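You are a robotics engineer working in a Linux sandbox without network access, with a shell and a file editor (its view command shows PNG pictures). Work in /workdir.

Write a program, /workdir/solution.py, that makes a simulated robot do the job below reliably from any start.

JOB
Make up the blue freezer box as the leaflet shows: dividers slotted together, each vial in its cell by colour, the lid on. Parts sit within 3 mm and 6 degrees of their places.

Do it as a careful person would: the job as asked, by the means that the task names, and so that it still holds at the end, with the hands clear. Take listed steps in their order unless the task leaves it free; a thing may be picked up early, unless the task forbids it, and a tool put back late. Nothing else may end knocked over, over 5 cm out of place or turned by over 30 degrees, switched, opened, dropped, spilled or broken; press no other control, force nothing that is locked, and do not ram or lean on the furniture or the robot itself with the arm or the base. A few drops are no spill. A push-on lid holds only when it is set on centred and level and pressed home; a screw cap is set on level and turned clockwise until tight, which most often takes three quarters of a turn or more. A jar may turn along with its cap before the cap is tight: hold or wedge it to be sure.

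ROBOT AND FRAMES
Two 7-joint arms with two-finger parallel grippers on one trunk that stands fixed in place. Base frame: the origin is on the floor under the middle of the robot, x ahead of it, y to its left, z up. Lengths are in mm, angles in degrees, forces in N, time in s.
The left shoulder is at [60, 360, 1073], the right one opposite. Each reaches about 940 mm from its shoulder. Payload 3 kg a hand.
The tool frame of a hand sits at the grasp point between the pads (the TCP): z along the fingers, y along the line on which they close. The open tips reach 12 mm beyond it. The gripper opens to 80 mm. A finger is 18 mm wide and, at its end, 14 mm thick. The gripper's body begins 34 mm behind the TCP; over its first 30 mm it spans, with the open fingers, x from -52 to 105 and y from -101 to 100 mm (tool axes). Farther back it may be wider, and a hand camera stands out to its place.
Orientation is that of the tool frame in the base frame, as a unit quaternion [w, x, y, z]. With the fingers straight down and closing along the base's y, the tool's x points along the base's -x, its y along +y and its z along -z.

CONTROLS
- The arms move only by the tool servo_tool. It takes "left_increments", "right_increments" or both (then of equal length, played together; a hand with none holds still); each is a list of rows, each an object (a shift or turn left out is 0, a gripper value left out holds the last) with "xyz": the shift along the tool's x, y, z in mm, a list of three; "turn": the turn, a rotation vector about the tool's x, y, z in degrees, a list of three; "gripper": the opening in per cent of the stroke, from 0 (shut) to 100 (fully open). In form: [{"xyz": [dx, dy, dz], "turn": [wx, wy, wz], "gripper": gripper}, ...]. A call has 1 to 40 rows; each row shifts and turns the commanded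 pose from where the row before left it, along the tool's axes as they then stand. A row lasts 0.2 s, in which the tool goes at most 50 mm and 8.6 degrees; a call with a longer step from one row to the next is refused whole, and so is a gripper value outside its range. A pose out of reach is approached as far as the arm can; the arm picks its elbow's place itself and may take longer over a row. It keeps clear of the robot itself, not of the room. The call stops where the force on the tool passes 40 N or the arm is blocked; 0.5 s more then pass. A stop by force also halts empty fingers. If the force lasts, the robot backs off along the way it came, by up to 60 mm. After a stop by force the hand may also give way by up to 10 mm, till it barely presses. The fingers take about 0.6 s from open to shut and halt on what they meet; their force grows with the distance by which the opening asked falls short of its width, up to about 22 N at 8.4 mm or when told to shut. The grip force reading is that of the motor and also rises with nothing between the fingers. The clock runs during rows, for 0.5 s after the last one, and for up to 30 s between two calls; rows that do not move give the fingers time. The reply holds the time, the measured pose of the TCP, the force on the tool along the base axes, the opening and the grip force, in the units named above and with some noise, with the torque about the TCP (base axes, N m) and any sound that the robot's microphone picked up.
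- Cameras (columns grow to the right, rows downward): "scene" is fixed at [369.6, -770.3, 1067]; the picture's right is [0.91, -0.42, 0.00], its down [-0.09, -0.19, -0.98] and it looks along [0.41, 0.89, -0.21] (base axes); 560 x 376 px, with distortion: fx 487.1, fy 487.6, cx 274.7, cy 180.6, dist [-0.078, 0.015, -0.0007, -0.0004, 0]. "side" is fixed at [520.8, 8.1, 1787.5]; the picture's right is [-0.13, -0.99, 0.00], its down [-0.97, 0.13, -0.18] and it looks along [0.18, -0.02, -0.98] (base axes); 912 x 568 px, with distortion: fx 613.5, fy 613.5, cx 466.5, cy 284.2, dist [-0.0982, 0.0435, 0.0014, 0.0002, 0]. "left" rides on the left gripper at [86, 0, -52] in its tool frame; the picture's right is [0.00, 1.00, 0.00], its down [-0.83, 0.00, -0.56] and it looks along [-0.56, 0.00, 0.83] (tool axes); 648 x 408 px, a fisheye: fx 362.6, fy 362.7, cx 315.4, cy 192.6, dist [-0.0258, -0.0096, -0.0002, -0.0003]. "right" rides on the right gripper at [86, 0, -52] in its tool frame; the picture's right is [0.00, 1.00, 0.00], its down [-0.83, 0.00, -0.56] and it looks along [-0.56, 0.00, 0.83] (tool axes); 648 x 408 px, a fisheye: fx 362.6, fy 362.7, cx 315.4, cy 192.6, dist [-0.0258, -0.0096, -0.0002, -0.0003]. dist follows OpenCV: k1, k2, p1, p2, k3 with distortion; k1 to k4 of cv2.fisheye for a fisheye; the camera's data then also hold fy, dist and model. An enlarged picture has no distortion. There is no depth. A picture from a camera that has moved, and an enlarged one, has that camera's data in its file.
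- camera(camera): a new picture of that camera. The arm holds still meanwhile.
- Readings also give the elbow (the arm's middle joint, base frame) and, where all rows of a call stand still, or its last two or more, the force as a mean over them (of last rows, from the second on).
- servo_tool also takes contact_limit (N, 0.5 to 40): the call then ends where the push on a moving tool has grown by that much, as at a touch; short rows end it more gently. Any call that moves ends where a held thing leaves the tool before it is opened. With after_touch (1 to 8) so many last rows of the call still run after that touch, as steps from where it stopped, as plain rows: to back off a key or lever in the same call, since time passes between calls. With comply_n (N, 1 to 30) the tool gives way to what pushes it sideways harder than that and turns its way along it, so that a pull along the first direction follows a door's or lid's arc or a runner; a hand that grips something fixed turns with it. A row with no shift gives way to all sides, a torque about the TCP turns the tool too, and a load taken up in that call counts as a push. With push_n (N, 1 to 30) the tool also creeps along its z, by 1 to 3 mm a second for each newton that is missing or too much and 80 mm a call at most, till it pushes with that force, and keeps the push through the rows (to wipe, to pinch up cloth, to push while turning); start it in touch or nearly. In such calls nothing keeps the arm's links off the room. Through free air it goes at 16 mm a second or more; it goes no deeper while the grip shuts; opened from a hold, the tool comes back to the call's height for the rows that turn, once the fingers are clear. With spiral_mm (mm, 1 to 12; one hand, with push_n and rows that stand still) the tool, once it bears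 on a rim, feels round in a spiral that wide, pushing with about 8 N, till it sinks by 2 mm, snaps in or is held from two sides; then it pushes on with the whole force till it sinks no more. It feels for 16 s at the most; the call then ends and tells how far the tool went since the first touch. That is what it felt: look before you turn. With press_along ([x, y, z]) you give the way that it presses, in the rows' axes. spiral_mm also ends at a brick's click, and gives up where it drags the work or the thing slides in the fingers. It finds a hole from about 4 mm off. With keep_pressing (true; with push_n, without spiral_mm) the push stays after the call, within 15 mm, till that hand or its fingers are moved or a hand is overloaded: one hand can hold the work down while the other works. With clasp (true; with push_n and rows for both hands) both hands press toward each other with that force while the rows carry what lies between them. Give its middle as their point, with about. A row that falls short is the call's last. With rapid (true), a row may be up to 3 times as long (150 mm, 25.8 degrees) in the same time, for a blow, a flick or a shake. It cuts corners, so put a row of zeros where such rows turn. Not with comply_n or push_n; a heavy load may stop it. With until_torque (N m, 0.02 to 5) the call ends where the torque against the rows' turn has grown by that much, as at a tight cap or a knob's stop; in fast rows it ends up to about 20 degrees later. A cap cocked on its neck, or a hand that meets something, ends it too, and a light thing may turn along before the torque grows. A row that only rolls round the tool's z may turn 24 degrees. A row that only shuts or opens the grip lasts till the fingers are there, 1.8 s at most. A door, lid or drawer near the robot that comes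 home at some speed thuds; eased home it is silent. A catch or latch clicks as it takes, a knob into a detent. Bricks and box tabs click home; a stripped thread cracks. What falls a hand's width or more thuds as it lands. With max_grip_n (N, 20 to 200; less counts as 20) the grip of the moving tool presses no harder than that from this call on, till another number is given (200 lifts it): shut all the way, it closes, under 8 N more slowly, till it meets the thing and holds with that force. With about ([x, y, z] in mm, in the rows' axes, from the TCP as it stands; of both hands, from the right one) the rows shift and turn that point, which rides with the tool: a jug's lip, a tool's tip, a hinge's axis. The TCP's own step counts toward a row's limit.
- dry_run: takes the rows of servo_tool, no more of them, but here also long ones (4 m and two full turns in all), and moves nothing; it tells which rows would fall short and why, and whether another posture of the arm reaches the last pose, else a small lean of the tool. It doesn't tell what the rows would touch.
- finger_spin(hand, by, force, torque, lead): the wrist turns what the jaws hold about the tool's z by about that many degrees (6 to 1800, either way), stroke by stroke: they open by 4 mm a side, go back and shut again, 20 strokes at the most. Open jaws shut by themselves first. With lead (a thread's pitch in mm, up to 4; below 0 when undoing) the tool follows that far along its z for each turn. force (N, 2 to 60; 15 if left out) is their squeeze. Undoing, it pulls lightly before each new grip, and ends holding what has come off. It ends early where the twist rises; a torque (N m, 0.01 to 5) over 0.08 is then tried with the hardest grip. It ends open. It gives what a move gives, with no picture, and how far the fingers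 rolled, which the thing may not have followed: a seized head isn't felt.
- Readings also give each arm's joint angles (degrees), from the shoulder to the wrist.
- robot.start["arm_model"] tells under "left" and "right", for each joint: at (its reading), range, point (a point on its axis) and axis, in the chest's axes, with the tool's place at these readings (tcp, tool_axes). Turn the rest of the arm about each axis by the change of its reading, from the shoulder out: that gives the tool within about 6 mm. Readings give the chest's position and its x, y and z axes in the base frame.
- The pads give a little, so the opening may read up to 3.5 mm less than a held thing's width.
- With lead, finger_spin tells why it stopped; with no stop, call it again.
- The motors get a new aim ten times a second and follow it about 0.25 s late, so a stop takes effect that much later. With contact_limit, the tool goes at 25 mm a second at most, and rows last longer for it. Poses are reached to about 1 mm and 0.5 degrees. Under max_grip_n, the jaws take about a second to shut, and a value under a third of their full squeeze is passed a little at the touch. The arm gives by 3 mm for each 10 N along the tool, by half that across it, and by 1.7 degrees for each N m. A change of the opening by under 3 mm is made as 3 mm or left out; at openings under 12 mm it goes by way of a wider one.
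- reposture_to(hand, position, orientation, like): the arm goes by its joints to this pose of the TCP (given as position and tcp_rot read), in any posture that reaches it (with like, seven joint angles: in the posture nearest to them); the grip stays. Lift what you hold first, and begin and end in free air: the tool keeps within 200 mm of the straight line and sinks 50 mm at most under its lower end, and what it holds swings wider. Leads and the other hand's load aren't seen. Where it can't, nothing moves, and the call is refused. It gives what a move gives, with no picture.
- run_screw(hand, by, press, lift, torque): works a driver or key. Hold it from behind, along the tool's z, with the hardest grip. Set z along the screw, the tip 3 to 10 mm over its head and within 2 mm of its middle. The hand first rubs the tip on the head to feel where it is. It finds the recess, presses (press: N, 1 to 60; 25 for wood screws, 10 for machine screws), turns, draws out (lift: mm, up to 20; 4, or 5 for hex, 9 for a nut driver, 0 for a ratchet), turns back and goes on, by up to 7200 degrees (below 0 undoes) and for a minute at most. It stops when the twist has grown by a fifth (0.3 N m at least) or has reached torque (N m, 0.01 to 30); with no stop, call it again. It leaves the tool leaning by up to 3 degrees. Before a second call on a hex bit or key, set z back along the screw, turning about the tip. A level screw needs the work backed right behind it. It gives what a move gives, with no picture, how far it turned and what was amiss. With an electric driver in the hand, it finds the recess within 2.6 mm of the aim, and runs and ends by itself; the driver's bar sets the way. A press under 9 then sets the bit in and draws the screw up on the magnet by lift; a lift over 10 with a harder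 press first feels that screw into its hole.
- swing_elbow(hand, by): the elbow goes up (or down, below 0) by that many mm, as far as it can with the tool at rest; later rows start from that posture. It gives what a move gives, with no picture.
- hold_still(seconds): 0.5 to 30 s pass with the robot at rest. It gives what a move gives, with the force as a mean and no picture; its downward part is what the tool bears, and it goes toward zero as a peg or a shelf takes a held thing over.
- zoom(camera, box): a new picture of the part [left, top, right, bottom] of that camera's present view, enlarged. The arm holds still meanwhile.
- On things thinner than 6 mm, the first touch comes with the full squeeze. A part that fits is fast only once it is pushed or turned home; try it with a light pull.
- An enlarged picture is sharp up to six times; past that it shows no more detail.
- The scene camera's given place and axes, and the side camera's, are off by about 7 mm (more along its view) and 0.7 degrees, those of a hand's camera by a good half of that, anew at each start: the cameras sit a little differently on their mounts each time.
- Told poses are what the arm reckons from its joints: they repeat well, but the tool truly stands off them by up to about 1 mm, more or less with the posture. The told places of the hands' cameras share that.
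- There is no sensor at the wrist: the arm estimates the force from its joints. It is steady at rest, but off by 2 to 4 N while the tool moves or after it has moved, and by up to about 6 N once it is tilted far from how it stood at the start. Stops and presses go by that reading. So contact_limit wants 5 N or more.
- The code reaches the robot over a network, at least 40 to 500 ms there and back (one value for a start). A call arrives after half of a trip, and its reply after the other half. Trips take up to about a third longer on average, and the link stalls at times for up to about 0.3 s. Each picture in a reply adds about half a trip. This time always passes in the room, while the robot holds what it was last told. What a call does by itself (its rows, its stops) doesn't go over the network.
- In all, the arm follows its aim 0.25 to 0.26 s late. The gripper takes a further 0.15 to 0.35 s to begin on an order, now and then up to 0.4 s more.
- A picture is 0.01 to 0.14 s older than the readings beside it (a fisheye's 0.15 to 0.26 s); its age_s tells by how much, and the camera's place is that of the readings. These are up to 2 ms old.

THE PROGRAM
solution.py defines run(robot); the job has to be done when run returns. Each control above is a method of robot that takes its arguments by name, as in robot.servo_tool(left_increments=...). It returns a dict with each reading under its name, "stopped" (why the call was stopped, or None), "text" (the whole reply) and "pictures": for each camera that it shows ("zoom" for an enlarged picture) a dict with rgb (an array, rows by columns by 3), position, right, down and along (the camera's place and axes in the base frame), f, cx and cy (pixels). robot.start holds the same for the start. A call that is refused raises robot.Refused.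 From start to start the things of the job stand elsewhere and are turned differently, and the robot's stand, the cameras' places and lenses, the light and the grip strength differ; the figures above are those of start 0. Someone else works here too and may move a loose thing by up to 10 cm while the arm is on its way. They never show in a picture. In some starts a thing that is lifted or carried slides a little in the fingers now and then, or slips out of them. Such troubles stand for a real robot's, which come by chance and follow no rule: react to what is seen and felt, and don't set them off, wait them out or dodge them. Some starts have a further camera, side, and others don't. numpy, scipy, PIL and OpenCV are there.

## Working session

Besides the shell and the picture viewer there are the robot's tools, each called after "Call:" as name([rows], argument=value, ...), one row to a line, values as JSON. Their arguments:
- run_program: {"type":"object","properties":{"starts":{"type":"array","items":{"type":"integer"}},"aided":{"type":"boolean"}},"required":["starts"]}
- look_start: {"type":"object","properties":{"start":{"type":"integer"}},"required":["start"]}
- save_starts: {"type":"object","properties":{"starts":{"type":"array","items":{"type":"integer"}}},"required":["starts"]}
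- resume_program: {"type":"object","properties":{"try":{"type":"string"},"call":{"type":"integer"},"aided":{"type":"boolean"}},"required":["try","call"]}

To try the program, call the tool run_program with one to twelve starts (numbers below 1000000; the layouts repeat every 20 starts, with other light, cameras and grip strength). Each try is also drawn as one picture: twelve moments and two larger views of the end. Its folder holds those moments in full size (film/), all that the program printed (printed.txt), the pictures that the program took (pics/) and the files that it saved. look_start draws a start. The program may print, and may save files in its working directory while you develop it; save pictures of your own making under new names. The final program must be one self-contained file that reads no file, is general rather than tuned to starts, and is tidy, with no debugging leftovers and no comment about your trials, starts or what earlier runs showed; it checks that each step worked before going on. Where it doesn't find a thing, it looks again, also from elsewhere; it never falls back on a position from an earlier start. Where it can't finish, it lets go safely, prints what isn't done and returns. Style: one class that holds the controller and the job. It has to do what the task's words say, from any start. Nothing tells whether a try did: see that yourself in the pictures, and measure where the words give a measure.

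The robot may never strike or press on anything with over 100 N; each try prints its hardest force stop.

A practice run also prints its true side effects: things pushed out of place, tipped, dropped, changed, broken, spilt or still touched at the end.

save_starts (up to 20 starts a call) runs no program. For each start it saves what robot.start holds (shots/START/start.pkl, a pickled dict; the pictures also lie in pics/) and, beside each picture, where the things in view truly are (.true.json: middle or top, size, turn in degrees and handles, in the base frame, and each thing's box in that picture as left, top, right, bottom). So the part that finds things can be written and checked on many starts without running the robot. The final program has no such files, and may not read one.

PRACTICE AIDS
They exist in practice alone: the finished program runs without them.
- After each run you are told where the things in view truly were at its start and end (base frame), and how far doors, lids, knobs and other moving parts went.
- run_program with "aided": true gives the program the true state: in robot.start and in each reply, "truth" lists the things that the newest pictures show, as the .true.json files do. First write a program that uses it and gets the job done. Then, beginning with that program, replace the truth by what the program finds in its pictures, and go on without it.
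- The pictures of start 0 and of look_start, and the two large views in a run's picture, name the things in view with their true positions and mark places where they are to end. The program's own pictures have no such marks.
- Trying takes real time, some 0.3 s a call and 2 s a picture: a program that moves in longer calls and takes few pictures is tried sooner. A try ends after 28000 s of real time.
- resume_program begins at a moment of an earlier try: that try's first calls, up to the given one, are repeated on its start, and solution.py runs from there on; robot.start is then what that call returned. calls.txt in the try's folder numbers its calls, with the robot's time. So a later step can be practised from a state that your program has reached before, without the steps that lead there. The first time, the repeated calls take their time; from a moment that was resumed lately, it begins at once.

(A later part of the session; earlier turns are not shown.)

```bash
cd /workdir && sed -n 1,430p src/a_core.py
```

```text
"""Make up the blue freezer box: long dividers, short dividers, vials, lid.

Every part has a small edge model that is fitted to the pictures of the hand
cameras. Over the box, the carrying hand and the free hand both look at the
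part and the box, so each part is aimed by where it truly hangs in the fingers.
Lengths are in mm, angles in degrees; a pose is a 4 x 4 matrix in the base frame.
"""
import collections
import functools
import itertools
import math
from types import SimpleNamespace

import cv2
import numpy as np
from numpy.linalg import inv, norm
from scipy.optimize import least_squares
from scipy.spatial.transform import Rotation

HANDS = ("left", "right")
OTHER = {"left": "right", "right": "left"}


# ---------------------------------------------------------------- frames

def frame(position=(0, 0, 0), turn=(0, 0, 0)):
    pose = np.eye(4)
    pose[:3, :3] = cv2.Rodrigues(np.radians(np.asarray(turn, float)))[0]
    pose[:3, 3] = position
    return pose


def spin(angle):
    return frame(turn=(0, 0, angle))


def raised(pose, height):
    return frame((0, 0, height)) @ pose


def moved(pose, points):
    return np.asarray(points, float) @ pose[:3, :3].T + pose[:3, 3]


def turn_of(pose):
    return Rotation.from_matrix(pose[:3, :3]).as_rotvec(degrees=True)


def share_of(step, share):
    return frame(step[:3, 3] * share, turn_of(step) * share)


def is_near(one, other):
    step = inv(one) @ other
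    return norm(step[:3, 3]) < 8 and norm(turn_of(step)) < 10


def yaw_of(pose):
    return math.degrees(math.atan2(pose[1, 0], pose[0, 0]))


def lean_of(pose):
    return math.degrees(math.acos(np.clip(pose[2, 2], -1, 1)))


def level(pose):
    return frame(pose[:3, 3], (0, 0, yaw_of(pose)))


def along(axis, position):
    """A pose whose z is the axis and whose y is level."""
    lean = math.degrees(math.atan2(math.hypot(axis[0], axis[1]), axis[2]))
    heading = math.degrees(math.atan2(axis[1], axis[0]))
    return frame(position, (0, 0, heading)) @ frame(turn=(0, lean, 0))


# ---------------------------------------------------------------- the kit
# A thing's x is its length, its z is up and its origin lies in its underside
# (the box's on its inner floor).

PITCH = 22.5
BOX_INSIDE = (56.05, 33.55)
BOX_RIBS = (52.5, 30.0)
BOX_FLOOR = 22.0
BOX_SHOULDER = 16.0
BOX_RIM = 30.0
BOARD_TOP = 10.0
DIVIDER_HEIGHT = 40.0
DIVIDER_THICKNESS = 2.5
VIAL_HEIGHT = 62.0
VIAL_RADIUS = 8.0
CAP_HEIGHT = 14.0
CAP_RADIUS = 8.65
LID_HEIGHT = 52.0
HANDLE_TOP = 66.0

# The leaflet's view from above, as cells to the right of and beyond the middle one.
PATTERN = {(0, 0): "green", (-1, 1): "red", (1, 1): "purple", (-2, 0): "yellow",
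           (2, 0): "yellow", (-1, -1): "purple", (1, -1): "red"}
HOLDERS = (("long divider", 0, 32), ("long divider", 0, 70),
           ("short divider", 45, -50), ("short divider", -45, -50),
           ("short divider", 45, -10), ("short divider", -45, -10))
HUES = {"red": (-30, 15), "yellow": (34, 72), "green": (118, 185),
        "purple": (241, 305), "blue": (202, 237)}


def pieces(lines, longest=9.0):
    """Cuts lines into short pieces, as an array n x 2 x 3."""
    out = []
    for start, end in np.asarray(lines, float):
        marks = np.linspace(start, end, 1 + math.ceil(norm(end - start) / longest))
        out += zip(marks[:-1], marks[1:])
    return np.array(out).reshape(-1, 2, 3)


def outline(half_x, half_y, z, x=0, y=0, corner=3):
    a, b = half_x - corner, half_y - corner
    return ([[(x - a, y + s * half_y, z), (x + a, y + s * half_y, z)] for s in (-1, 1)]
            + [[(x + s * half_x, y - b, z), (x + s * half_x, y + b, z)] for s in (-1, 1)])


def uprights(half_x, half_y, low, high):
    return [[(x, y, low), (x, y, high)] for x in (-half_x, half_x) for y in (-half_y, half_y)]


def cuboid(half_x, half_y, low, high, x=0, y=0):
    return [(x - half_x, y - half_y, low), (x + half_x, y + half_y, high)]


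def walls(half_x, half_y, high, inner=BOX_INSIDE):
    """Four solids from the inner half sizes out to these."""
    x, y = inner
    return ([cuboid(half_x, (half_y - y) / 2, 0, high, 0, s * (half_y + y) / 2) for s in (-1, 1)]
            + [cuboid((half_x - x) / 2, half_y, 0, high, s * (half_x + x) / 2) for s in (-1, 1)])


def shape(lines, solids, middle, rough=(), clear=(), longest=9.0):
    """Rough lines serve the search only; clear solids hide nothing."""
    every = np.array(list(solids) + list(clear), float)
    return SimpleNamespace(
        edges=pieces(lines, longest), rough=pieces(rough), middle=np.array([0, 0, middle], float),
        opaque=np.array(solids, float), solids=every,
        corners=np.array(list(itertools.product(*zip(every[:, 0].min(0), every[:, 1].max(0))))))


def divider_shape(half, slots, slots_up):
    def z(height):
        return height if slots_up else DIVIDER_HEIGHT - height

    thick = DIVIDER_THICKNESS / 2
    ends = [-half] + [s + side for s in slots for side in (-1.65, 1.65)] + [half]
    flat = [((-half + 2, z(0)), (half - 2, z(0)))]
    solids = [cuboid(half, thick, *sorted((z(0), z(19.5))))]
    for left, right in zip(ends[::2], ends[1::2]):
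        flat.append(((left + 2, z(40)), (right - 2, z(40))))
        flat += [((x, z(2 if abs(x) == half else 21)), (x, z(36.5))) for x in (left, right)]
        solids.append(cuboid((right - left) / 2, thick, *sorted((z(19.5), z(40))),
                             (left + right) / 2))
    lines = [[(x, y, height) for x, height in line] for line in flat for y in (-thick, thick)]
    return shape(lines, solids, 30)


def kit_shapes():
    holders = [(60 if kind == "long divider" else 37.5, x, y) for kind, x, y in HOLDERS]
    return {
        "box": shape(
            outline(58.25, 35.75, BOX_RIM) + outline(*BOX_INSIDE, BOX_RIM)
            + outline(55.25, 32.75, BOX_RIM - 0.8) + outline(61.5, 39, BOX_SHOULDER - 0.2),
            walls(58.25, 35.75, BOX_RIM) + walls(61.5, 39, BOX_SHOULDER - 0.2)
            + walls(75.75, 55.6, 6) + [cuboid(75.75, 55.6, -BOX_FLOOR, -1)],
            BOX_RIM, rough=outline(75.75, 55.6, 6) + outline(62, 39.5, 6),
            clear=walls(*BOX_INSIDE, BOX_RIM, BOX_RIBS)),
        "long divider": divider_shape(54.7, PITCH * np.arange(-1.5, 2), True),
        "short divider": divider_shape(32.2, PITCH * np.arange(-0.5, 1), False),
        "vial": shape([], [cuboid(7.5, 7.5, 0, VIAL_HEIGHT)], VIAL_HEIGHT - CAP_HEIGHT / 2),
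        "lid": shape(
            outline(61.5, 39, LID_HEIGHT) + outline(61.5, 39, 0) + uprights(61.5, 39, 3, 49)
            + 2 * (outline(21.6, 5.6, HANDLE_TOP - 0.4, corner=1.5)
                   + outline(21.6, 5.6, LID_HEIGHT + 0.4, corner=1.5)
                   + uprights(21.6, 5.6, LID_HEIGHT + 2, HANDLE_TOP - 2)),
            [cuboid(21.6, 5.6, LID_HEIGHT, HANDLE_TOP - 0.4)], 59,
            clear=[cuboid(61.5, 39, 0, LID_HEIGHT)]),
        "divider board": shape(
            outline(95, 90, BOARD_TOP)
            + [line for half, x, y in holders for line in outline(half, 6, 22, x, y)],
            [cuboid(95, 90, 0, BOARD_TOP)]
            + [cuboid(half, 2.2, 0, 22, x, y + s) for half, x, y in holders for s in (-3.8, 3.8)],
            BOARD_TOP, longest=15),
        "vial board": shape(
            outline(85, 100, BOARD_TOP) + outline(76, 33, 30, 0, -47),
            [cuboid(85, 100, 0, BOARD_TOP), cuboid(76, 33, 0, 30, 0, -47)], BOARD_TOP, longest=15),
        "leaflet": shape(outline(210, 148.5, 0), [cuboid(210, 148.5, -10, 0)], 0, longest=25),
    }


SHAPES = kit_shapes()
DIVIDERS = ("long divider", "short divider")
PARTS = DIVIDERS + ("vial", "lid")


def thing(kind, pose, colour=None):
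    """Its share is how much of its edges showed when it was last fitted to pictures."""
    return SimpleNamespace(kind=kind, pose=pose, colour=colour, shape=SHAPES[kind], share=0.0)


def without(items, *apart):
    return [item for item in items if all(item is not other for other in apart)]


def name_of(item):
    return f"{item.colour} vial" if item.kind == "vial" else item.kind


def twins_of(kind):
    """The turns after which a part looks the same."""
    return [spin(angle) for angle in range(0, 360, 15 if kind == "vial" else 180)]


def middle_of(item):
    return moved(item.pose, item.shape.middle)


def vial_edges(eye):
    """The outline of a vial as it shows from a point in its own frame."""
    heading, away = math.atan2(eye[1], eye[0]), math.hypot(eye[0], eye[1])
    neck = VIAL_HEIGHT - CAP_HEIGHT

    def point(radius, angle, z):
        return radius * math.cos(heading + angle), radius * math.sin(heading + angle), z

    lines = []
    for radius, low, high in ((VIAL_RADIUS, 1.5, neck), (CAP_RADIUS, neck, VIAL_HEIGHT)):
        side = math.acos(min(1.0, radius / away))
        top = high - 1
        if high == neck and eye[2] > neck:
            top -= 3.5 * (eye[2] - neck) / away
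        if top > low + 3:
            lines += [[point(radius, s * side, low + 1), point(radius, s * side, top)]
                      for s in (-1, 1)]
    for radius, z, whole in ((VIAL_RADIUS, 0, eye[2] < 0), (CAP_RADIUS, neck, False),
                             (CAP_RADIUS, VIAL_HEIGHT, eye[2] > VIAL_HEIGHT)):
        if z == 0 and away < 0.25 * eye[2]:
            continue
        angles = np.radians(np.arange(-180, 181, 30) if whole else np.arange(-75, 76, 30))
        lines += [[point(1.02 * radius, a, z), point(1.02 * radius, b, z)]
                  for a, b in zip(angles[:-1], angles[1:])]
    return pieces(lines, 7.0)


# ---------------------------------------------------------------- the hand
# In the tool frame.

STROKE = 80.0
PLAY = 10.0
FINGERS_DOWN = frame(turn=(0, 180, 0))
PAD_CORNERS = [(-9, 0, 9), (-6, 0, 12), (6, 0, 12), (9, 0, 9)]
CAMERA = frame((86, 0, -52), (0, -34.2, 0)) @ spin(90)


def finger_solids(opening):
    parts = ((9, 0, 14, -5.5, 9), (6, 0, 14, 9, 12), (9.5, 8, 18, -9, -5.5),
             (10, 10, 21.5, -15, -9), (11, 10, 25.5, -36, -15))
    return [cuboid(x, (outer - inner) / 2, low, high, 0, s * (opening + inner + outer) / 2)
            for x, inner, outer, low, high in parts for s in (-1, 1)]


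PALM_SOLIDS = [cuboid(17, 101, -40, -34), cuboid(23, 101, -128, -40), cuboid(44, 44, -210, -105),
               cuboid(12, 17, -84, -46, -42), cuboid(5, 16, -85, -49, 93),
               cuboid(12, 16, -78, -58, 93), cuboid(19, 16, -73, -65, 92),
               cuboid(25, 6, -100, -72, 50)]
HAND_BALLS = np.array([(0, y, z, 36) for y in (-75, -25, 25, 75) for z in (-60, -103)]
                      + [(0, y, -12, 24) for y in (-42, -14, 14, 42)]
                      + [(85, 0, -68, 30), (-35, 0, -65, 30), (45, 0, -88, 22), (0, 0, -150, 50)])
WRIST = (0, 0, -207)
LINK_RADIUS = 62.0
FOREARM_BULGE = (40, 55, 60)


def surface_points(solids, spacing):
    points = []
    for low, high in np.asarray(solids, float):
        axes = [np.linspace(a, b, 1 + math.ceil((b - a) / spacing)) for a, b in zip(low, high)]
        grid = np.stack(np.meshgrid(*axes), -1).reshape(-1, 3)
        points.append(grid[((grid == low) | (grid == high)).any(1)])
    return np.vstack(points)


PALM_POINTS = surface_points(PALM_SOLIDS, 11.0)
SHUT_FINGER_POINTS = surface_points(finger_solids(0.01), 4.0)


@functools.cache
def hand_points(*openings):
    return np.vstack([PALM_POINTS] + [SHUT_FINGER_POINTS + np.sign(SHUT_FINGER_POINTS)
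                                      * (0, opening / 2, 0) for opening in openings])


def hand_solids(opening):
    return np.array(finger_solids(opening) + PALM_SOLIDS)


def beyond(over):
    return (norm(np.maximum(over, 0), axis=-1) + np.minimum(over.max(-1), 0)).min(1)


def outside(points, solids):
    return beyond(np.maximum(solids[:, 0] - points[:, None], points[:, None] - solids[:, 1]))


def distances(points, item):
    """How far each point lies outside of the thing; below zero inside."""
    local = moved(inv(item.pose), points)
    if item.kind != "vial":
        return outside(local, item.shape.solids)
    return beyond(np.stack([np.hypot(local[:, 0], local[:, 1]) - CAP_RADIUS,
                            np.abs(local[:, 2] - VIAL_HEIGHT / 2) - VIAL_HEIGHT / 2], -1)[:, None])


def clearance(points, things, bench, radii=0.0, enough=15.0):
    """The least distance from balls at the points to the things and the bench, up to enough."""
    radii = np.broadcast_to(radii, len(points))
    least, reach = min(enough, (points[:, 2] - radii).min() - bench), enough + radii.max()
    for item in things:
        corners = moved(item.pose, item.shape.corners)
        near = ((points > corners.min(0) - reach) & (points < corners.max(0) + reach)).all(1)
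        if near.any():
            least = min(least, (distances(points[near], item) - radii[near]).min())
    return least


def grasp_at(place, depth, tilt, width, cost, pinch=False, askew=0):
    """A hold whose pads, tilted in their plane, reach that deep below the place's x-y plane.

    For more reach the pads may come askew: they turn the part to themselves as they shut.
    """
    tool = frame(turn=(0, tilt, 0)) @ FINGERS_DOWN
    tips = -moved(tool, PAD_CORNERS)[:, 2].min()
    return SimpleNamespace(pose=place @ raised(tool, tips - depth), width=width, pinch=pinch,
                           askew=frame(turn=(askew, 0, 0)), cost=cost + abs(tilt) / 60 + abs(askew))


def divider_grasps(kind):
    """By its faces from any edge, or, to take it up when it lies flat, pinched by two edges."""
    half = SHAPES[kind].solids[0, 1, 0]
    tabs = PITCH * np.arange(-(half // PITCH), half // PITCH + 1)
    tops = [(frame((x, 0, DIVIDER_HEIGHT)), abs(x) / 15) for x in tabs]
    rims = tops + [(frame((x, 0, 0), (0, 180, 0)), 5 + abs(x) / 15) for x in tabs]
    rims += [(frame((s * half, 0, DIVIDER_HEIGHT / 2), (0, s * 90, 0)), 5) for s in (-1, 1)]
    spans = [(x, DIVIDER_HEIGHT / 2, 0, DIVIDER_HEIGHT) for x in tabs]
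    spans += [(0, z, 90, 2 * half) for z in (10, 20, 30) if 2 * half + PLAY < STROKE]
    return ([grasp_at(rim, 12, tilt, DIVIDER_THICKNESS, cost)
             for rim, cost in rims for tilt in range(-60, 61, 15)]
            + [grasp_at(rim, 12, tilt, DIVIDER_THICKNESS, cost, askew=askew)
               for rim, cost in tops for tilt in range(-30, 31, 15) for askew in (-8, -4, 4, 8)]
            + [grasp_at(frame((x, 0, z), (90, 0, 0)) @ spin(turn + flip), DIVIDER_THICKNESS / 2,
                        tilt, width, 7 + abs(tilt) / 8, pinch=True)
               for x, z, turn, width in spans for flip in (0, 180)
               for tilt in (-24, -12, 0, 12, 24)])


def vial_grasps():
    """Round the cap from above; or, clear of what it lies on, from one side or by its ends."""
    cap = frame(SHAPES["vial"].middle)
    return ([grasp_at(cap, 7.5, tilt, 2 * CAP_RADIUS, 0) for tilt in range(-45, 46, 15)]
            + [grasp_at(frame((0, 0, z), (0, s * 90, 0)), 5.2, -s * tilt, 2 * radius, cost)
               for z, radius, cost in ((cap[2, 3], CAP_RADIUS, 1), (35, VIAL_RADIUS, 2),
                                       (18, VIAL_RADIUS, 3))
               for s in (-1, 1) for tilt in (-15, 0, 15, 30, 37.5, 45, 52.5, 60)]
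            + [grasp_at(frame((0, 0, VIAL_HEIGHT / 2), (0, 90, 0)) @ spin(turn), 5.2, tilt,
                        VIAL_HEIGHT, 6) for turn in (-90, 90) for tilt in (-30, -15, 0, 15, 30)])


def lid_grasps():
    return [grasp_at(frame((0, 0, HANDLE_TOP), (0, 0, turn)), 12.5, tilt, width, cost)
            for turn, width, cost in ((0, 12, 0), (90, 44, 1)) for tilt in range(-60, 61, 15)]


def usable(kind, grasps):
    return sorted((grasp for grasp in grasps
                   if distances(moved(grasp.pose, PALM_POINTS), thing(kind, np.eye(4))).min() > 4),
                  key=lambda grasp: grasp.cost)


GRASPS = {kind: usable(kind, grasps) for kind, grasps in zip(
    PARTS, [*map(divider_grasps, DIVIDERS), vial_grasps(), lid_grasps()])}


# ---------------------------------------------------------------- pictures

def make_view(picture):
    told = np.eye(4)
    u, _, vt = np.linalg.svd(np.array([picture["right"], picture["down"], picture["along"]]).T)
    told[:3, :3], told[:3, 3] = u @ vt, picture["position"]
    rgb = np.ascontiguousarray(picture["rgb"][..., :3])
    return SimpleNamespace(
        rgb=rgb, told=told, pose=told, hands=[],
        tones=cv2.GaussianBlur(np.sqrt(rgb.astype(np.float32) + 8), (0, 0), 0.7),
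        focal=np.array([picture["f"], picture.get("fy", picture["f"])]),
        centre=np.array([picture["cx"], picture["cy"]]), size=np.array(rgb.shape[1::-1]),
        fisheye=picture["dist"] if picture.get("model") == "fisheye" else None)


def remounted(view, mount):
    """The pose of a hand's view, corrected for how its camera truly sits."""
    return view.camera @ mount @ inv(view.camera) @ view.told


def fisheye_gain(view, angle):
    return 1 + sum(k * angle ** (2 * n + 2) for n, k in enumerate(view.fisheye))


def project(view, points):
    local = (np.asarray(points, float) - view.pose[:3, 3]) @ view.pose[:3, :3]
    if view.fisheye is None:
        scale = 1 / np.maximum(local[..., 2], 1.0)
    else:
        off = np.hypot(local[..., 0], local[..., 1]) + 1e-9
        angle = np.minimum(np.arctan2(off, local[..., 2]), 1.5)
        scale = angle * fisheye_gain(view, angle) / off
    return view.centre + view.focal * local[..., :2] * scale[..., None]


def rays(view, pixels):
    flat = (np.asarray(pixels, float) - view.centre) / view.focal
    off = norm(flat, axis=-1, keepdims=True) + 1e-9
    angle = np.arctan(off)
    if view.fisheye is not None:
        for _ in range(8):
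            angle = off / fisheye_gain(view, angle)
    return np.concatenate([flat / off * np.sin(angle), np.cos(angle)], -1) @ view.pose[:3, :3].T
```

```bash
cd /workdir && sed -n 430,855p src/a_core.py
```

```text
    return np.concatenate([flat / off * np.sin(angle), np.cos(angle)], -1) @ view.pose[:3, :3].T


def on_plane(view, pixels, height):
    way = rays(view, pixels)
    return view.pose[:3, 3] + way * (height - view.pose[2, 3]) / np.minimum(way[..., 2:], -0.05)


def inside(view, pixels, margin=2):
    return ((pixels >= margin) & (pixels < view.size - margin)).all(-1)


def sample(image, pixels):
    grid = pixels.reshape(-1, pixels.shape[-2], 2).astype(np.float32)
    out = cv2.remap(image, grid[..., 0], grid[..., 1], cv2.INTER_CUBIC,
                    borderMode=cv2.BORDER_REPLICATE)
    return out.reshape(pixels.shape[:-1] + image.shape[2:])


def hidden(view, points, things):
    """Which points have a thing or a hand between them and the camera."""
    out = np.zeros(len(points), bool)
    for pose, solids in [(item.pose, item.shape.opaque) for item in things] + view.hands:
        back = inv(pose)
        start = moved(back, points)[:, None]
        way = moved(back, view.pose[:3, 3]) - start + 1e-9
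        way *= 1 - 25 / norm(way, axis=-1, keepdims=True)
        a, b = (solids[:, 0] + 0.12 - start) / way, (solids[:, 1] - 0.12 - start) / way
        enter, leave = np.minimum(a, b).max(-1), np.maximum(a, b).min(-1)
        out |= ((enter < leave) & (leave > 0) & (enter < 1)).any(1)
    return out


def visible_edges(view, item, others, rough=False):
    if item.kind == "vial":
        edges = vial_edges(moved(inv(item.pose), view.pose[:3, 3]))
    else:
        edges = np.vstack([item.shape.edges, item.shape.rough]) if rough else item.shape.edges
        others = others + [item]
    ends = moved(item.pose, edges)
    pixels = project(view, ends)
    keep = inside(view, pixels).all(1) & (norm(pixels[:, 1] - pixels[:, 0], axis=1) > 2)
    return edges[keep & ~hidden(view, ends.reshape(-1, 3), others).reshape(-1, 2).any(1)]


def scan(view, ends, reach):
    """Looks across each piece for image edges, up to reach pixels to both sides."""
    shares = np.linspace(0.06, 0.94, 8)[:, None]
    line = project(view, ends[:, :1] + (ends[:, 1:] - ends[:, :1]) * shares)
    normal = (line[:, -1] - line[:, 0])[:, ::-1] * (-1, 1)
    normal /= norm(normal, axis=1, keepdims=True) + 1e-9
    offsets = 0.5 * np.arange(-2 * math.ceil(reach) - 2, 2 * math.ceil(reach) + 3)
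    tones = sample(view.tones, line[:, :, None] + normal[:, None, None] * offsets[:, None]).mean(1)
    slope = norm(tones[:, 2:] - tones[:, :-2], axis=-1)
    before, at, after = slope[:, :-2], slope[:, 1:-1], slope[:, 2:]
    strength = np.where((at > before) & (at >= after), at ** 2 / (at ** 2 + 0.3 ** 2), 0)
    strength *= 0.7 + 0.3 * np.minimum(at / 2, 1)
    exact = offsets[2:-2] + 0.25 * (before - after) / np.minimum(before - 2 * at + after, -1e-6)
    return SimpleNamespace(normal=normal, offsets=offsets[2:-2], exact=exact, strength=strength)


def nudged(item, step):
    middle = item.shape.middle
    return item.pose @ frame(middle + step[:3], step[3:]) @ frame(-middle)


def slopes(view, item, edges):
    """Pixels that each piece moves for a unit step of the thing, as an array n x 2 x 6."""
    points = edges.mean(1)
    here = project(view, moved(item.pose, points))
    return np.stack([project(view, moved(nudged(item, step), points)) - here
                     for step in 0.1 * np.eye(6)], -1) / 0.1


def search(views, item, others, spread):
    """Shifts the thing, within the spread, to where most of its edges meet image edges."""
    scans = []
    for view in views:
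        edges = visible_edges(view, item, others, rough=True)
        if len(edges):
            gain = slopes(view, item, edges) * spread
            reach = min(90.0, 3 + 1.2 * np.percentile(norm(gain, axis=(1, 2)), 80))
            found = scan(view, moved(item.pose, edges), reach)
            scans.append((np.einsum("ni,nik->nk", found.normal, gain), found.strength))
    if not scans:
        return
    swing = np.maximum(np.sqrt((np.vstack([gain for gain, _ in scans]) ** 2).mean(0)), 0.5)
    random = np.random.default_rng(0)
    steps = np.vstack([np.zeros(6), random.normal(0, 0.5, (12000, 6))])
    for blur, keep in ((max(2.0, swing.max() / 8), 60), (max(1.5, swing.max() / 16), 25),
                       (1.3, 10), (0.9, 5), (0.9, 1)):
        score = -0.01 * (steps ** 2).sum(1)
        count = sum(len(gain) for gain, _ in scans)
        for gain, strength in scans:
            wide, width = strength.copy(), strength.shape[1]
            for k in range(1, min(width, int(5 * blur))):
                fade = math.exp(-0.5 * (0.5 * k / blur) ** 2)
                wide[:, k:] = np.maximum(wide[:, k:], fade * strength[:, :-k])
                wide[:, :-k] = np.maximum(wide[:, :-k], fade * strength[:, k:])
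            wide[:, [0, -1]] = 0
            index = np.clip(np.rint(2 * steps @ gain.T).astype(int) + width // 2, 0, width - 1)
            score += wide[np.arange(len(gain)), index].sum(1) / count
        best = steps[np.argsort(-score)[:keep]]
        jitter = random.normal(0, 1, (4000 // keep, keep, 6)) * np.minimum(0.7 * blur / swing, 0.4)
        steps = np.vstack([best, (best + jitter * random.random((4000 // keep, keep, 1)))
                           .reshape(-1, 6)])
    item.pose = nudged(item, best[0] * spread)


def match(view, item, others, reach):
    """The image edge that lies nearest to each visible piece."""
    edges = visible_edges(view, item, others)
    if not len(edges):
        return None
    found = scan(view, moved(item.pose, edges), reach)
    pick = (found.strength * np.exp(-2 * (found.offsets / reach) ** 2)).argmax(1)
    rows = np.arange(len(edges))
    offset = found.exact[rows, pick].clip(-reach, reach)
    pixels = project(view, moved(item.pose, edges.mean(1))) + found.normal * offset[:, None]
    return SimpleNamespace(view=view, edges=edges, normal=found.normal, offset=offset,
                           pixels=pixels, strength=found.strength[rows, pick])


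def fit(views, item, things, spread):
    """Fits the thing's pose to the views and tells the share of its edges that show there.

    The spread is how far it may be off along and about its own axes.
    """
    spread = np.asarray(spread, float)
    others = without(things, item)
    start = item.pose
    search(views, item, others, spread)
    search(views, item, others, np.minimum(spread, 0.5 + spread / 4))
    for reach in (3, 2, 2, 2):
        matches = [m for m in (match(view, item, others, reach) for view in views) if m]
        if not matches:
            return 0.0
        gain = np.vstack([np.einsum("ni,nik->nk", m.normal, slopes(m.view, item, m.edges))
                          for m in matches])
        offset = np.concatenate([m.offset for m in matches])
        strength = np.concatenate([m.strength for m in matches])
        gone = inv(start) @ item.pose
        gone = np.r_[moved(gone, item.shape.middle) - item.shape.middle, turn_of(gone)]
        step, hold = np.zeros(6), (2 / spread) ** 2
        for _ in range(4):
            weight = strength / (1 + ((offset - gain @ step) / 0.7) ** 2)
            step = np.linalg.solve(gain.T * weight @ gain + np.diag(hold),
                                   gain.T @ (weight * offset) - hold * gone)
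        item.pose = nudged(item, step)
    agree = np.minimum(2 * strength, 1) * np.exp(-0.5 * (offset - gain @ step) ** 2)
    item.share = agree.sum() / max(len(agree), 12)
    return item.share


def calibration(sightings, box):
    """The box's pose, each camera's seat on its hand and each hand's offset from its readings.

    They best explain the sightings: for each hand, views with the box's pose as seen in them.
    """
    middle = frame(SHAPES["box"].middle)

    def unpack(guess):
        hands = dict(zip(HANDS, guess[4:].reshape(2, 3, 3)))
        return (level(box) @ frame(guess[:3], (0, 0, guess[3])),
                {hand: frame(*hands[hand][:2]) for hand in HANDS},
                {hand: hands[hand][2] for hand in HANDS})

    def errors(guess):
        pose, mounts, offsets = unpack(guess)
        out = [guess[4:] / np.tile((3, 3, 7, 0.3, 0.3, 0.3, 0.8, 0.8, 0.5), 2)]
        for hand in HANDS:
            for view, seen in sightings[hand]:
                camera = frame(offsets[hand]) @ remounted(view, mounts[hand])
                due, found = inv(camera) @ pose @ middle, inv(view.pose) @ seen @ middle
                out += [(due - found)[:3, 3] / (0.4, 0.4, 0.8),
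                        turn_of(due @ inv(found)) / (0.4, 0.4, 0.15)]
        return np.concatenate(out)

    solution = least_squares(errors, np.zeros(22), loss="soft_l1", f_scale=1.5)
    misfit = np.abs(solution.fun)
    if max(misfit[:18].max(), np.percentile(misfit, 90)) > 4:
        raise RuntimeError("the pictures of the box do not agree")
    return unpack(solution.x)


def has_hue(hue, colour):
    low, high = HUES[colour]
    return (hue - low) % 360 < high - low


def colour_mask(rgb, colour):
    hue, saturation, value = cv2.split(cv2.cvtColor(
        cv2.GaussianBlur(rgb, (0, 0), 0.8).astype(np.float32) / 255, cv2.COLOR_RGB2HSV))
    strong = (saturation > 0.66) & (value > 0.1)
    if colour != "blue":
        strong |= saturation * value > 0.38
    return strong & has_hue(hue, colour)


def tinted(views, item, others):
    """Whether a vial's cap or the lid's handle has its colour in a view that sees it."""
    point, votes = middle_of(item)[None], []
    for view in views:
        pixel = project(view, point)
        if inside(view, pixel)[0] and not hidden(view, point, others)[0]:
            grid = np.mgrid[-1:1:7j, -1:1:7j].T * 4 * view.focal / norm(point - view.pose[:3, 3])
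            hue, saturation, _ = cv2.split(cv2.cvtColor(
                sample(view.rgb, pixel + grid).astype(np.float32) / 255, cv2.COLOR_RGB2HSV))
            votes.append((has_hue(hue, item.colour) & (saturation > 0.35)).mean() > 0.3)
    return any(votes) or not votes


def gleam(views, divider):
    """How many times as bright as the pictures on the whole a divider's upper edge is."""
    points = moved(divider.pose, [[(x, 0, DIVIDER_HEIGHT) for x in (-PITCH, 0, PITCH)]])
    return np.median([sample(view.rgb, project(view, points)).min(-1)
                      / (1 + np.median(view.rgb.min(-1))) for view in views])


def blobs(view, colour):
    """Patches of a colour, each with its outline, its ray and its solid angle."""
    mask = cv2.morphologyEx(colour_mask(view.rgb, colour).astype(np.uint8), cv2.MORPH_OPEN,
                            np.ones((3, 3), np.uint8))
    out = []
    for contour in cv2.findContours(mask, cv2.RETR_EXTERNAL, cv2.CHAIN_APPROX_NONE)[0]:
        moments = cv2.moments(cv2.convexHull(contour))
        if moments["m00"] >= 12:
            centre = np.array([moments["m10"], moments["m01"]]) / moments["m00"]
            ray, right, below = rays(view, centre + np.array([(0, 0), (1, 0), (0, 1)]))
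            area = (moments["m00"] + len(contour) / 2) * norm(np.cross(right - ray, below - ray))
            out.append(SimpleNamespace(view=view, contour=contour[:, 0], ray=ray, area=area))
    return out


def spots(views, colour, areas, miss):
    """Places where patches of a colour and of a size in square mm agree between views."""
    patches = [patch for view in views for patch in blobs(view, colour)]

    def crossing(group):
        across = [np.eye(3) - np.outer(p.ray, p.ray) for p in group]
        return np.linalg.solve(sum(across) + 1e-9 * np.eye(3),
                               sum(a @ p.view.pose[:3, 3] for a, p in zip(across, group)))

    def error(patch, point):
        way = point - patch.view.pose[:3, 3]
        sized = way @ patch.ray > 0 and areas[0] < patch.area * (way @ way) < areas[1]
        return norm(np.cross(way, patch.ray)) if sized else np.inf

    found = []
    for pair in itertools.combinations(patches, 2):
        if pair[0].view is pair[1].view or pair[0].ray @ pair[1].ray > 0.99:
            continue
        point = crossing(pair)
        if max(error(patch, point) for patch in pair) < miss:
            nearest = [min((p for p in patches if p.view is view), default=None,
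                           key=lambda p: error(p, point)) for view in views]
            group = [p for p in nearest if p and error(p, point) < 1.5 * miss]
            point = crossing(group)
            found.append(SimpleNamespace(point=point, patches=group, rank=sum(
                max(0.0, 1 - error(p, point) / (3 * miss)) for p in group)))
    return sorted(found, key=lambda spot: -spot.rank)


def distinct(found):
    """Drops the spots that rest on patches which better spots have used."""
    used, out = set(), []
    for spot in found:
        if sum(id(patch) not in used for patch in spot.patches) >= 2:
            used.update(map(id, spot.patches))
            out.append(spot)
    return out


def long_way(spot):
    """The heading of the longer side of a spot's outline seen from above."""
    sides = []
    for patch in spot.patches:
        flat = on_plane(patch.view, patch.contour, spot.point[2])[:, :2].astype(np.float32)
        _, (width, height), angle = cv2.minAreaRect(flat)
        sides.append(np.exp(2j * math.radians(angle if width > height else angle + 90)))
    return math.degrees(np.angle(sum(sides))) / 2


def warmth(rgb):
    return (rgb[..., 0] - rgb[..., 2]) / (rgb[..., 0] + rgb[..., 2] + 40) / 0.08


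def whiteness(rgb):
    white = rgb.min(-1) / np.percentile(rgb.min(-1), 97)
    return np.maximum(white, 0.75) / 0.1


def brightness(rgb):
    return np.log(rgb.min(-1) + 20) / 0.12


def face_guesses(views, half, feature, start, reach, count):
    """Poses of a rectangle that has more of the feature than its margin all round.

    They lie within the reach of the start: shifts in x, y and z, and turns about z, y and x.
    """
    scale = math.sqrt(min(half))
    rim = pieces(outline(*half, 0), max(half) / 2.5).mean(1)
    outward = np.sign(rim) * (np.abs(rim) > np.r_[half, 1] - 1e-6)
    bands = np.stack([rim + outward * scale * width for width in (-0.53, -1.57, 0.53, 1.57)])
    maps = [feature(cv2.GaussianBlur(view.rgb.astype(np.float32), (0, 0), 1.2)) for view in views]

    def turns(trials):
        return Rotation.from_euler("ZYX", trials[..., 3:], degrees=True).as_matrix() @ start[:3, :3]

    def score(trials):
        points = (np.einsum("nij,bkj->nbki", turns(trials), bands)
                  + trials[:, None, None, :3] + start[:3, 3])
        total = 0
        for view, values in zip(views, maps):
            pixels = project(view, points)
            column, row = np.moveaxis(np.rint(pixels).clip(0, view.size - 1).astype(int), -1, 0)
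            value = values[row, column]
            total += ((value[:, :2] - value[:, 2:]).clip(-1, 1).mean(1)
                      * inside(view, pixels).all(1)).mean(1)
        return total

    random = np.random.default_rng(0)
    trials = random.uniform(-1, 1, (1000 * np.count_nonzero(reach) ** 2 + 8000, 6)) * reach
    cell = np.r_[np.full(3, 1.7 * scale), 20]
    step = np.minimum(np.r_[np.full(3, 1.1 * scale), 7, 10, 20], reach)
    for keep in (600, 400, 200, 100, 100):
        scores = np.concatenate([score(part) for part in np.array_split(trials, 30)])
        trials = trials[np.argsort(-scores)[:8 * keep]]
        firsts = np.unique(np.rint(trials[:, :4] / cell), axis=0, return_index=True)[1]
        best = trials[np.sort(firsts)[:keep]]
        trials = np.vstack([best] + [best + random.normal(0, step, best.shape) for _ in range(12)])
        step = 0.7 * step
    guesses = []
    for trial in best:
        if all(norm((trial - other)[:4] / cell) > 1.2 for other in guesses):
            guesses.append(trial)
    return [frame(start[:3, 3] + trial[:3], turn_of(turns(trial))) for trial in guesses[:count]]


# ---------------------------------------------------------------- the arm

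def make_arm(model, chest):
    axes = np.array(model["axis"], float)
    tool = np.eye(4)
    u, _, vt = np.linalg.svd(np.array(model["tool_axes"]).T)
    tool[:3, :3], tool[:3, 3] = u @ vt, model["tcp"]
    return SimpleNamespace(
        at=np.array(model["at"]), limits=np.array(model["range"]), chest=chest, tool=tool,
        points=np.array(model["point"], float), axes=axes / norm(axes, axis=1, keepdims=True))


def forward(arm, joints):
    """The tool's pose and each joint's point and axis."""
    pose, points, axes = arm.chest, [], []
    for point, axis, angle in zip(arm.points, arm.axes, joints - arm.at):
        points.append(moved(pose, point))
        axes.append(pose[:3, :3] @ axis)
        link = frame(turn=axis * angle)
        link[:3, 3] = point - link[:3, :3] @ point
        pose = pose @ link
    return pose @ arm.tool, np.array(points), np.array(axes)


def stretch(arm, tool):
    """About how far the wrist is from the shoulder at this pose of the tool."""
    way = moved(arm.chest, arm.points[0]) - moved(tool, WRIST)
    lengthwise = way @ tool[:3, 2]
    return math.hypot(lengthwise, norm(way - lengthwise * tool[:3, 2]) - 88)


def inverse(arm, tool):
    """Joint angles with the elbow up and room to each limit, or None."""
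    way = tool[:3, 3] - moved(arm.chest, arm.points[0])
    heading = math.degrees(math.atan2(way[1], way[0])) * arm.axes[0, 2]
    rest = np.array([heading, 20, 0, 110, 0, 50, 0.0])
    pull = np.array([0.3, 0.05, 1, 0.05, 0.3, 0.05, 0]) ** 2
    low, high = arm.limits[:, 0] + 8, arm.limits[:, 1] - 8
    low[3] = 36
    joints = rest.copy()
    pose, _, axes = forward(arm, joints)
    joints[6] = math.degrees(math.atan2(np.cross(pose[:3, 1], tool[:3, 1]) @ axes[6],
                                        pose[:3, 1] @ tool[:3, 1]))
    for count in range(45):
        pose, points, axes = forward(arm, joints)
        error = np.r_[(tool[:3, 3] - pose[:3, 3]) / 300,
                      cv2.Rodrigues(tool[:3, :3] @ pose[:3, :3].T)[0].ravel()]
        if count > 14 and norm(error) < 5e-4:
            middle = arm.limits[6].mean()
            joints[6] = (joints[6] - middle + 180) % 360 - 180 + middle
            return joints if low[6] < joints[6] < high[6] else None
        gain = np.vstack([np.cross(axes, pose[:3, 3] - points).T / 300, axes.T])
        weight = pull * (0.02 if count < 14 else 0)
        step = np.linalg.solve(gain.T @ gain + np.diag(weight + 5e-4),
                               gain.T @ error + weight * np.radians(rest - joints))
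        joints += np.degrees(step) * min(1, 0.4 / (np.abs(step).max() + 1e-9))
        joints[:6] = joints[:6].clip(low[:6], high[:6])
    return None


def arm_balls(arm, joints):
    """The centres and radii of balls that wrap the arm and the hand."""
    tool, points, axes = forward(arm, joints)
    forearm = np.linspace(points[3], points[4], 7)
    links = np.vstack([np.linspace(points[0], points[3], 4), forearm,
                       forearm[-3:] - np.outer(FOREARM_BULGE, axes[5]),
                       np.linspace(points[4], moved(tool, WRIST), 3)[1:]])
    return (np.vstack([links, moved(tool, HAND_BALLS[:, :3])]),
            np.r_[np.full(len(links), LINK_RADIUS), HAND_BALLS[:, 3]])


def links_of(balls):
    centres, radii = balls
    return centres[radii == LINK_RADIUS], radii[radii == LINK_RADIUS]


def gap_between(one, other):
    return (norm(one[0][:, None] - other[0], axis=-1) - one[1][:, None] - other[1]).min()


def aiming(target, distance, heading, slant, roll=0):
    """The tool pose whose camera looks at the target, slant degrees off straight down."""
    tool = (spin(heading) @ frame(turn=(0, 34.2 - slant, 0)) @ FINGERS_DOWN
            @ frame(turn=roll * CAMERA[:3, 2]))
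    camera = tool @ CAMERA
    return frame(target - distance * camera[:3, 2] - camera[:3, 3]) @ tool
```

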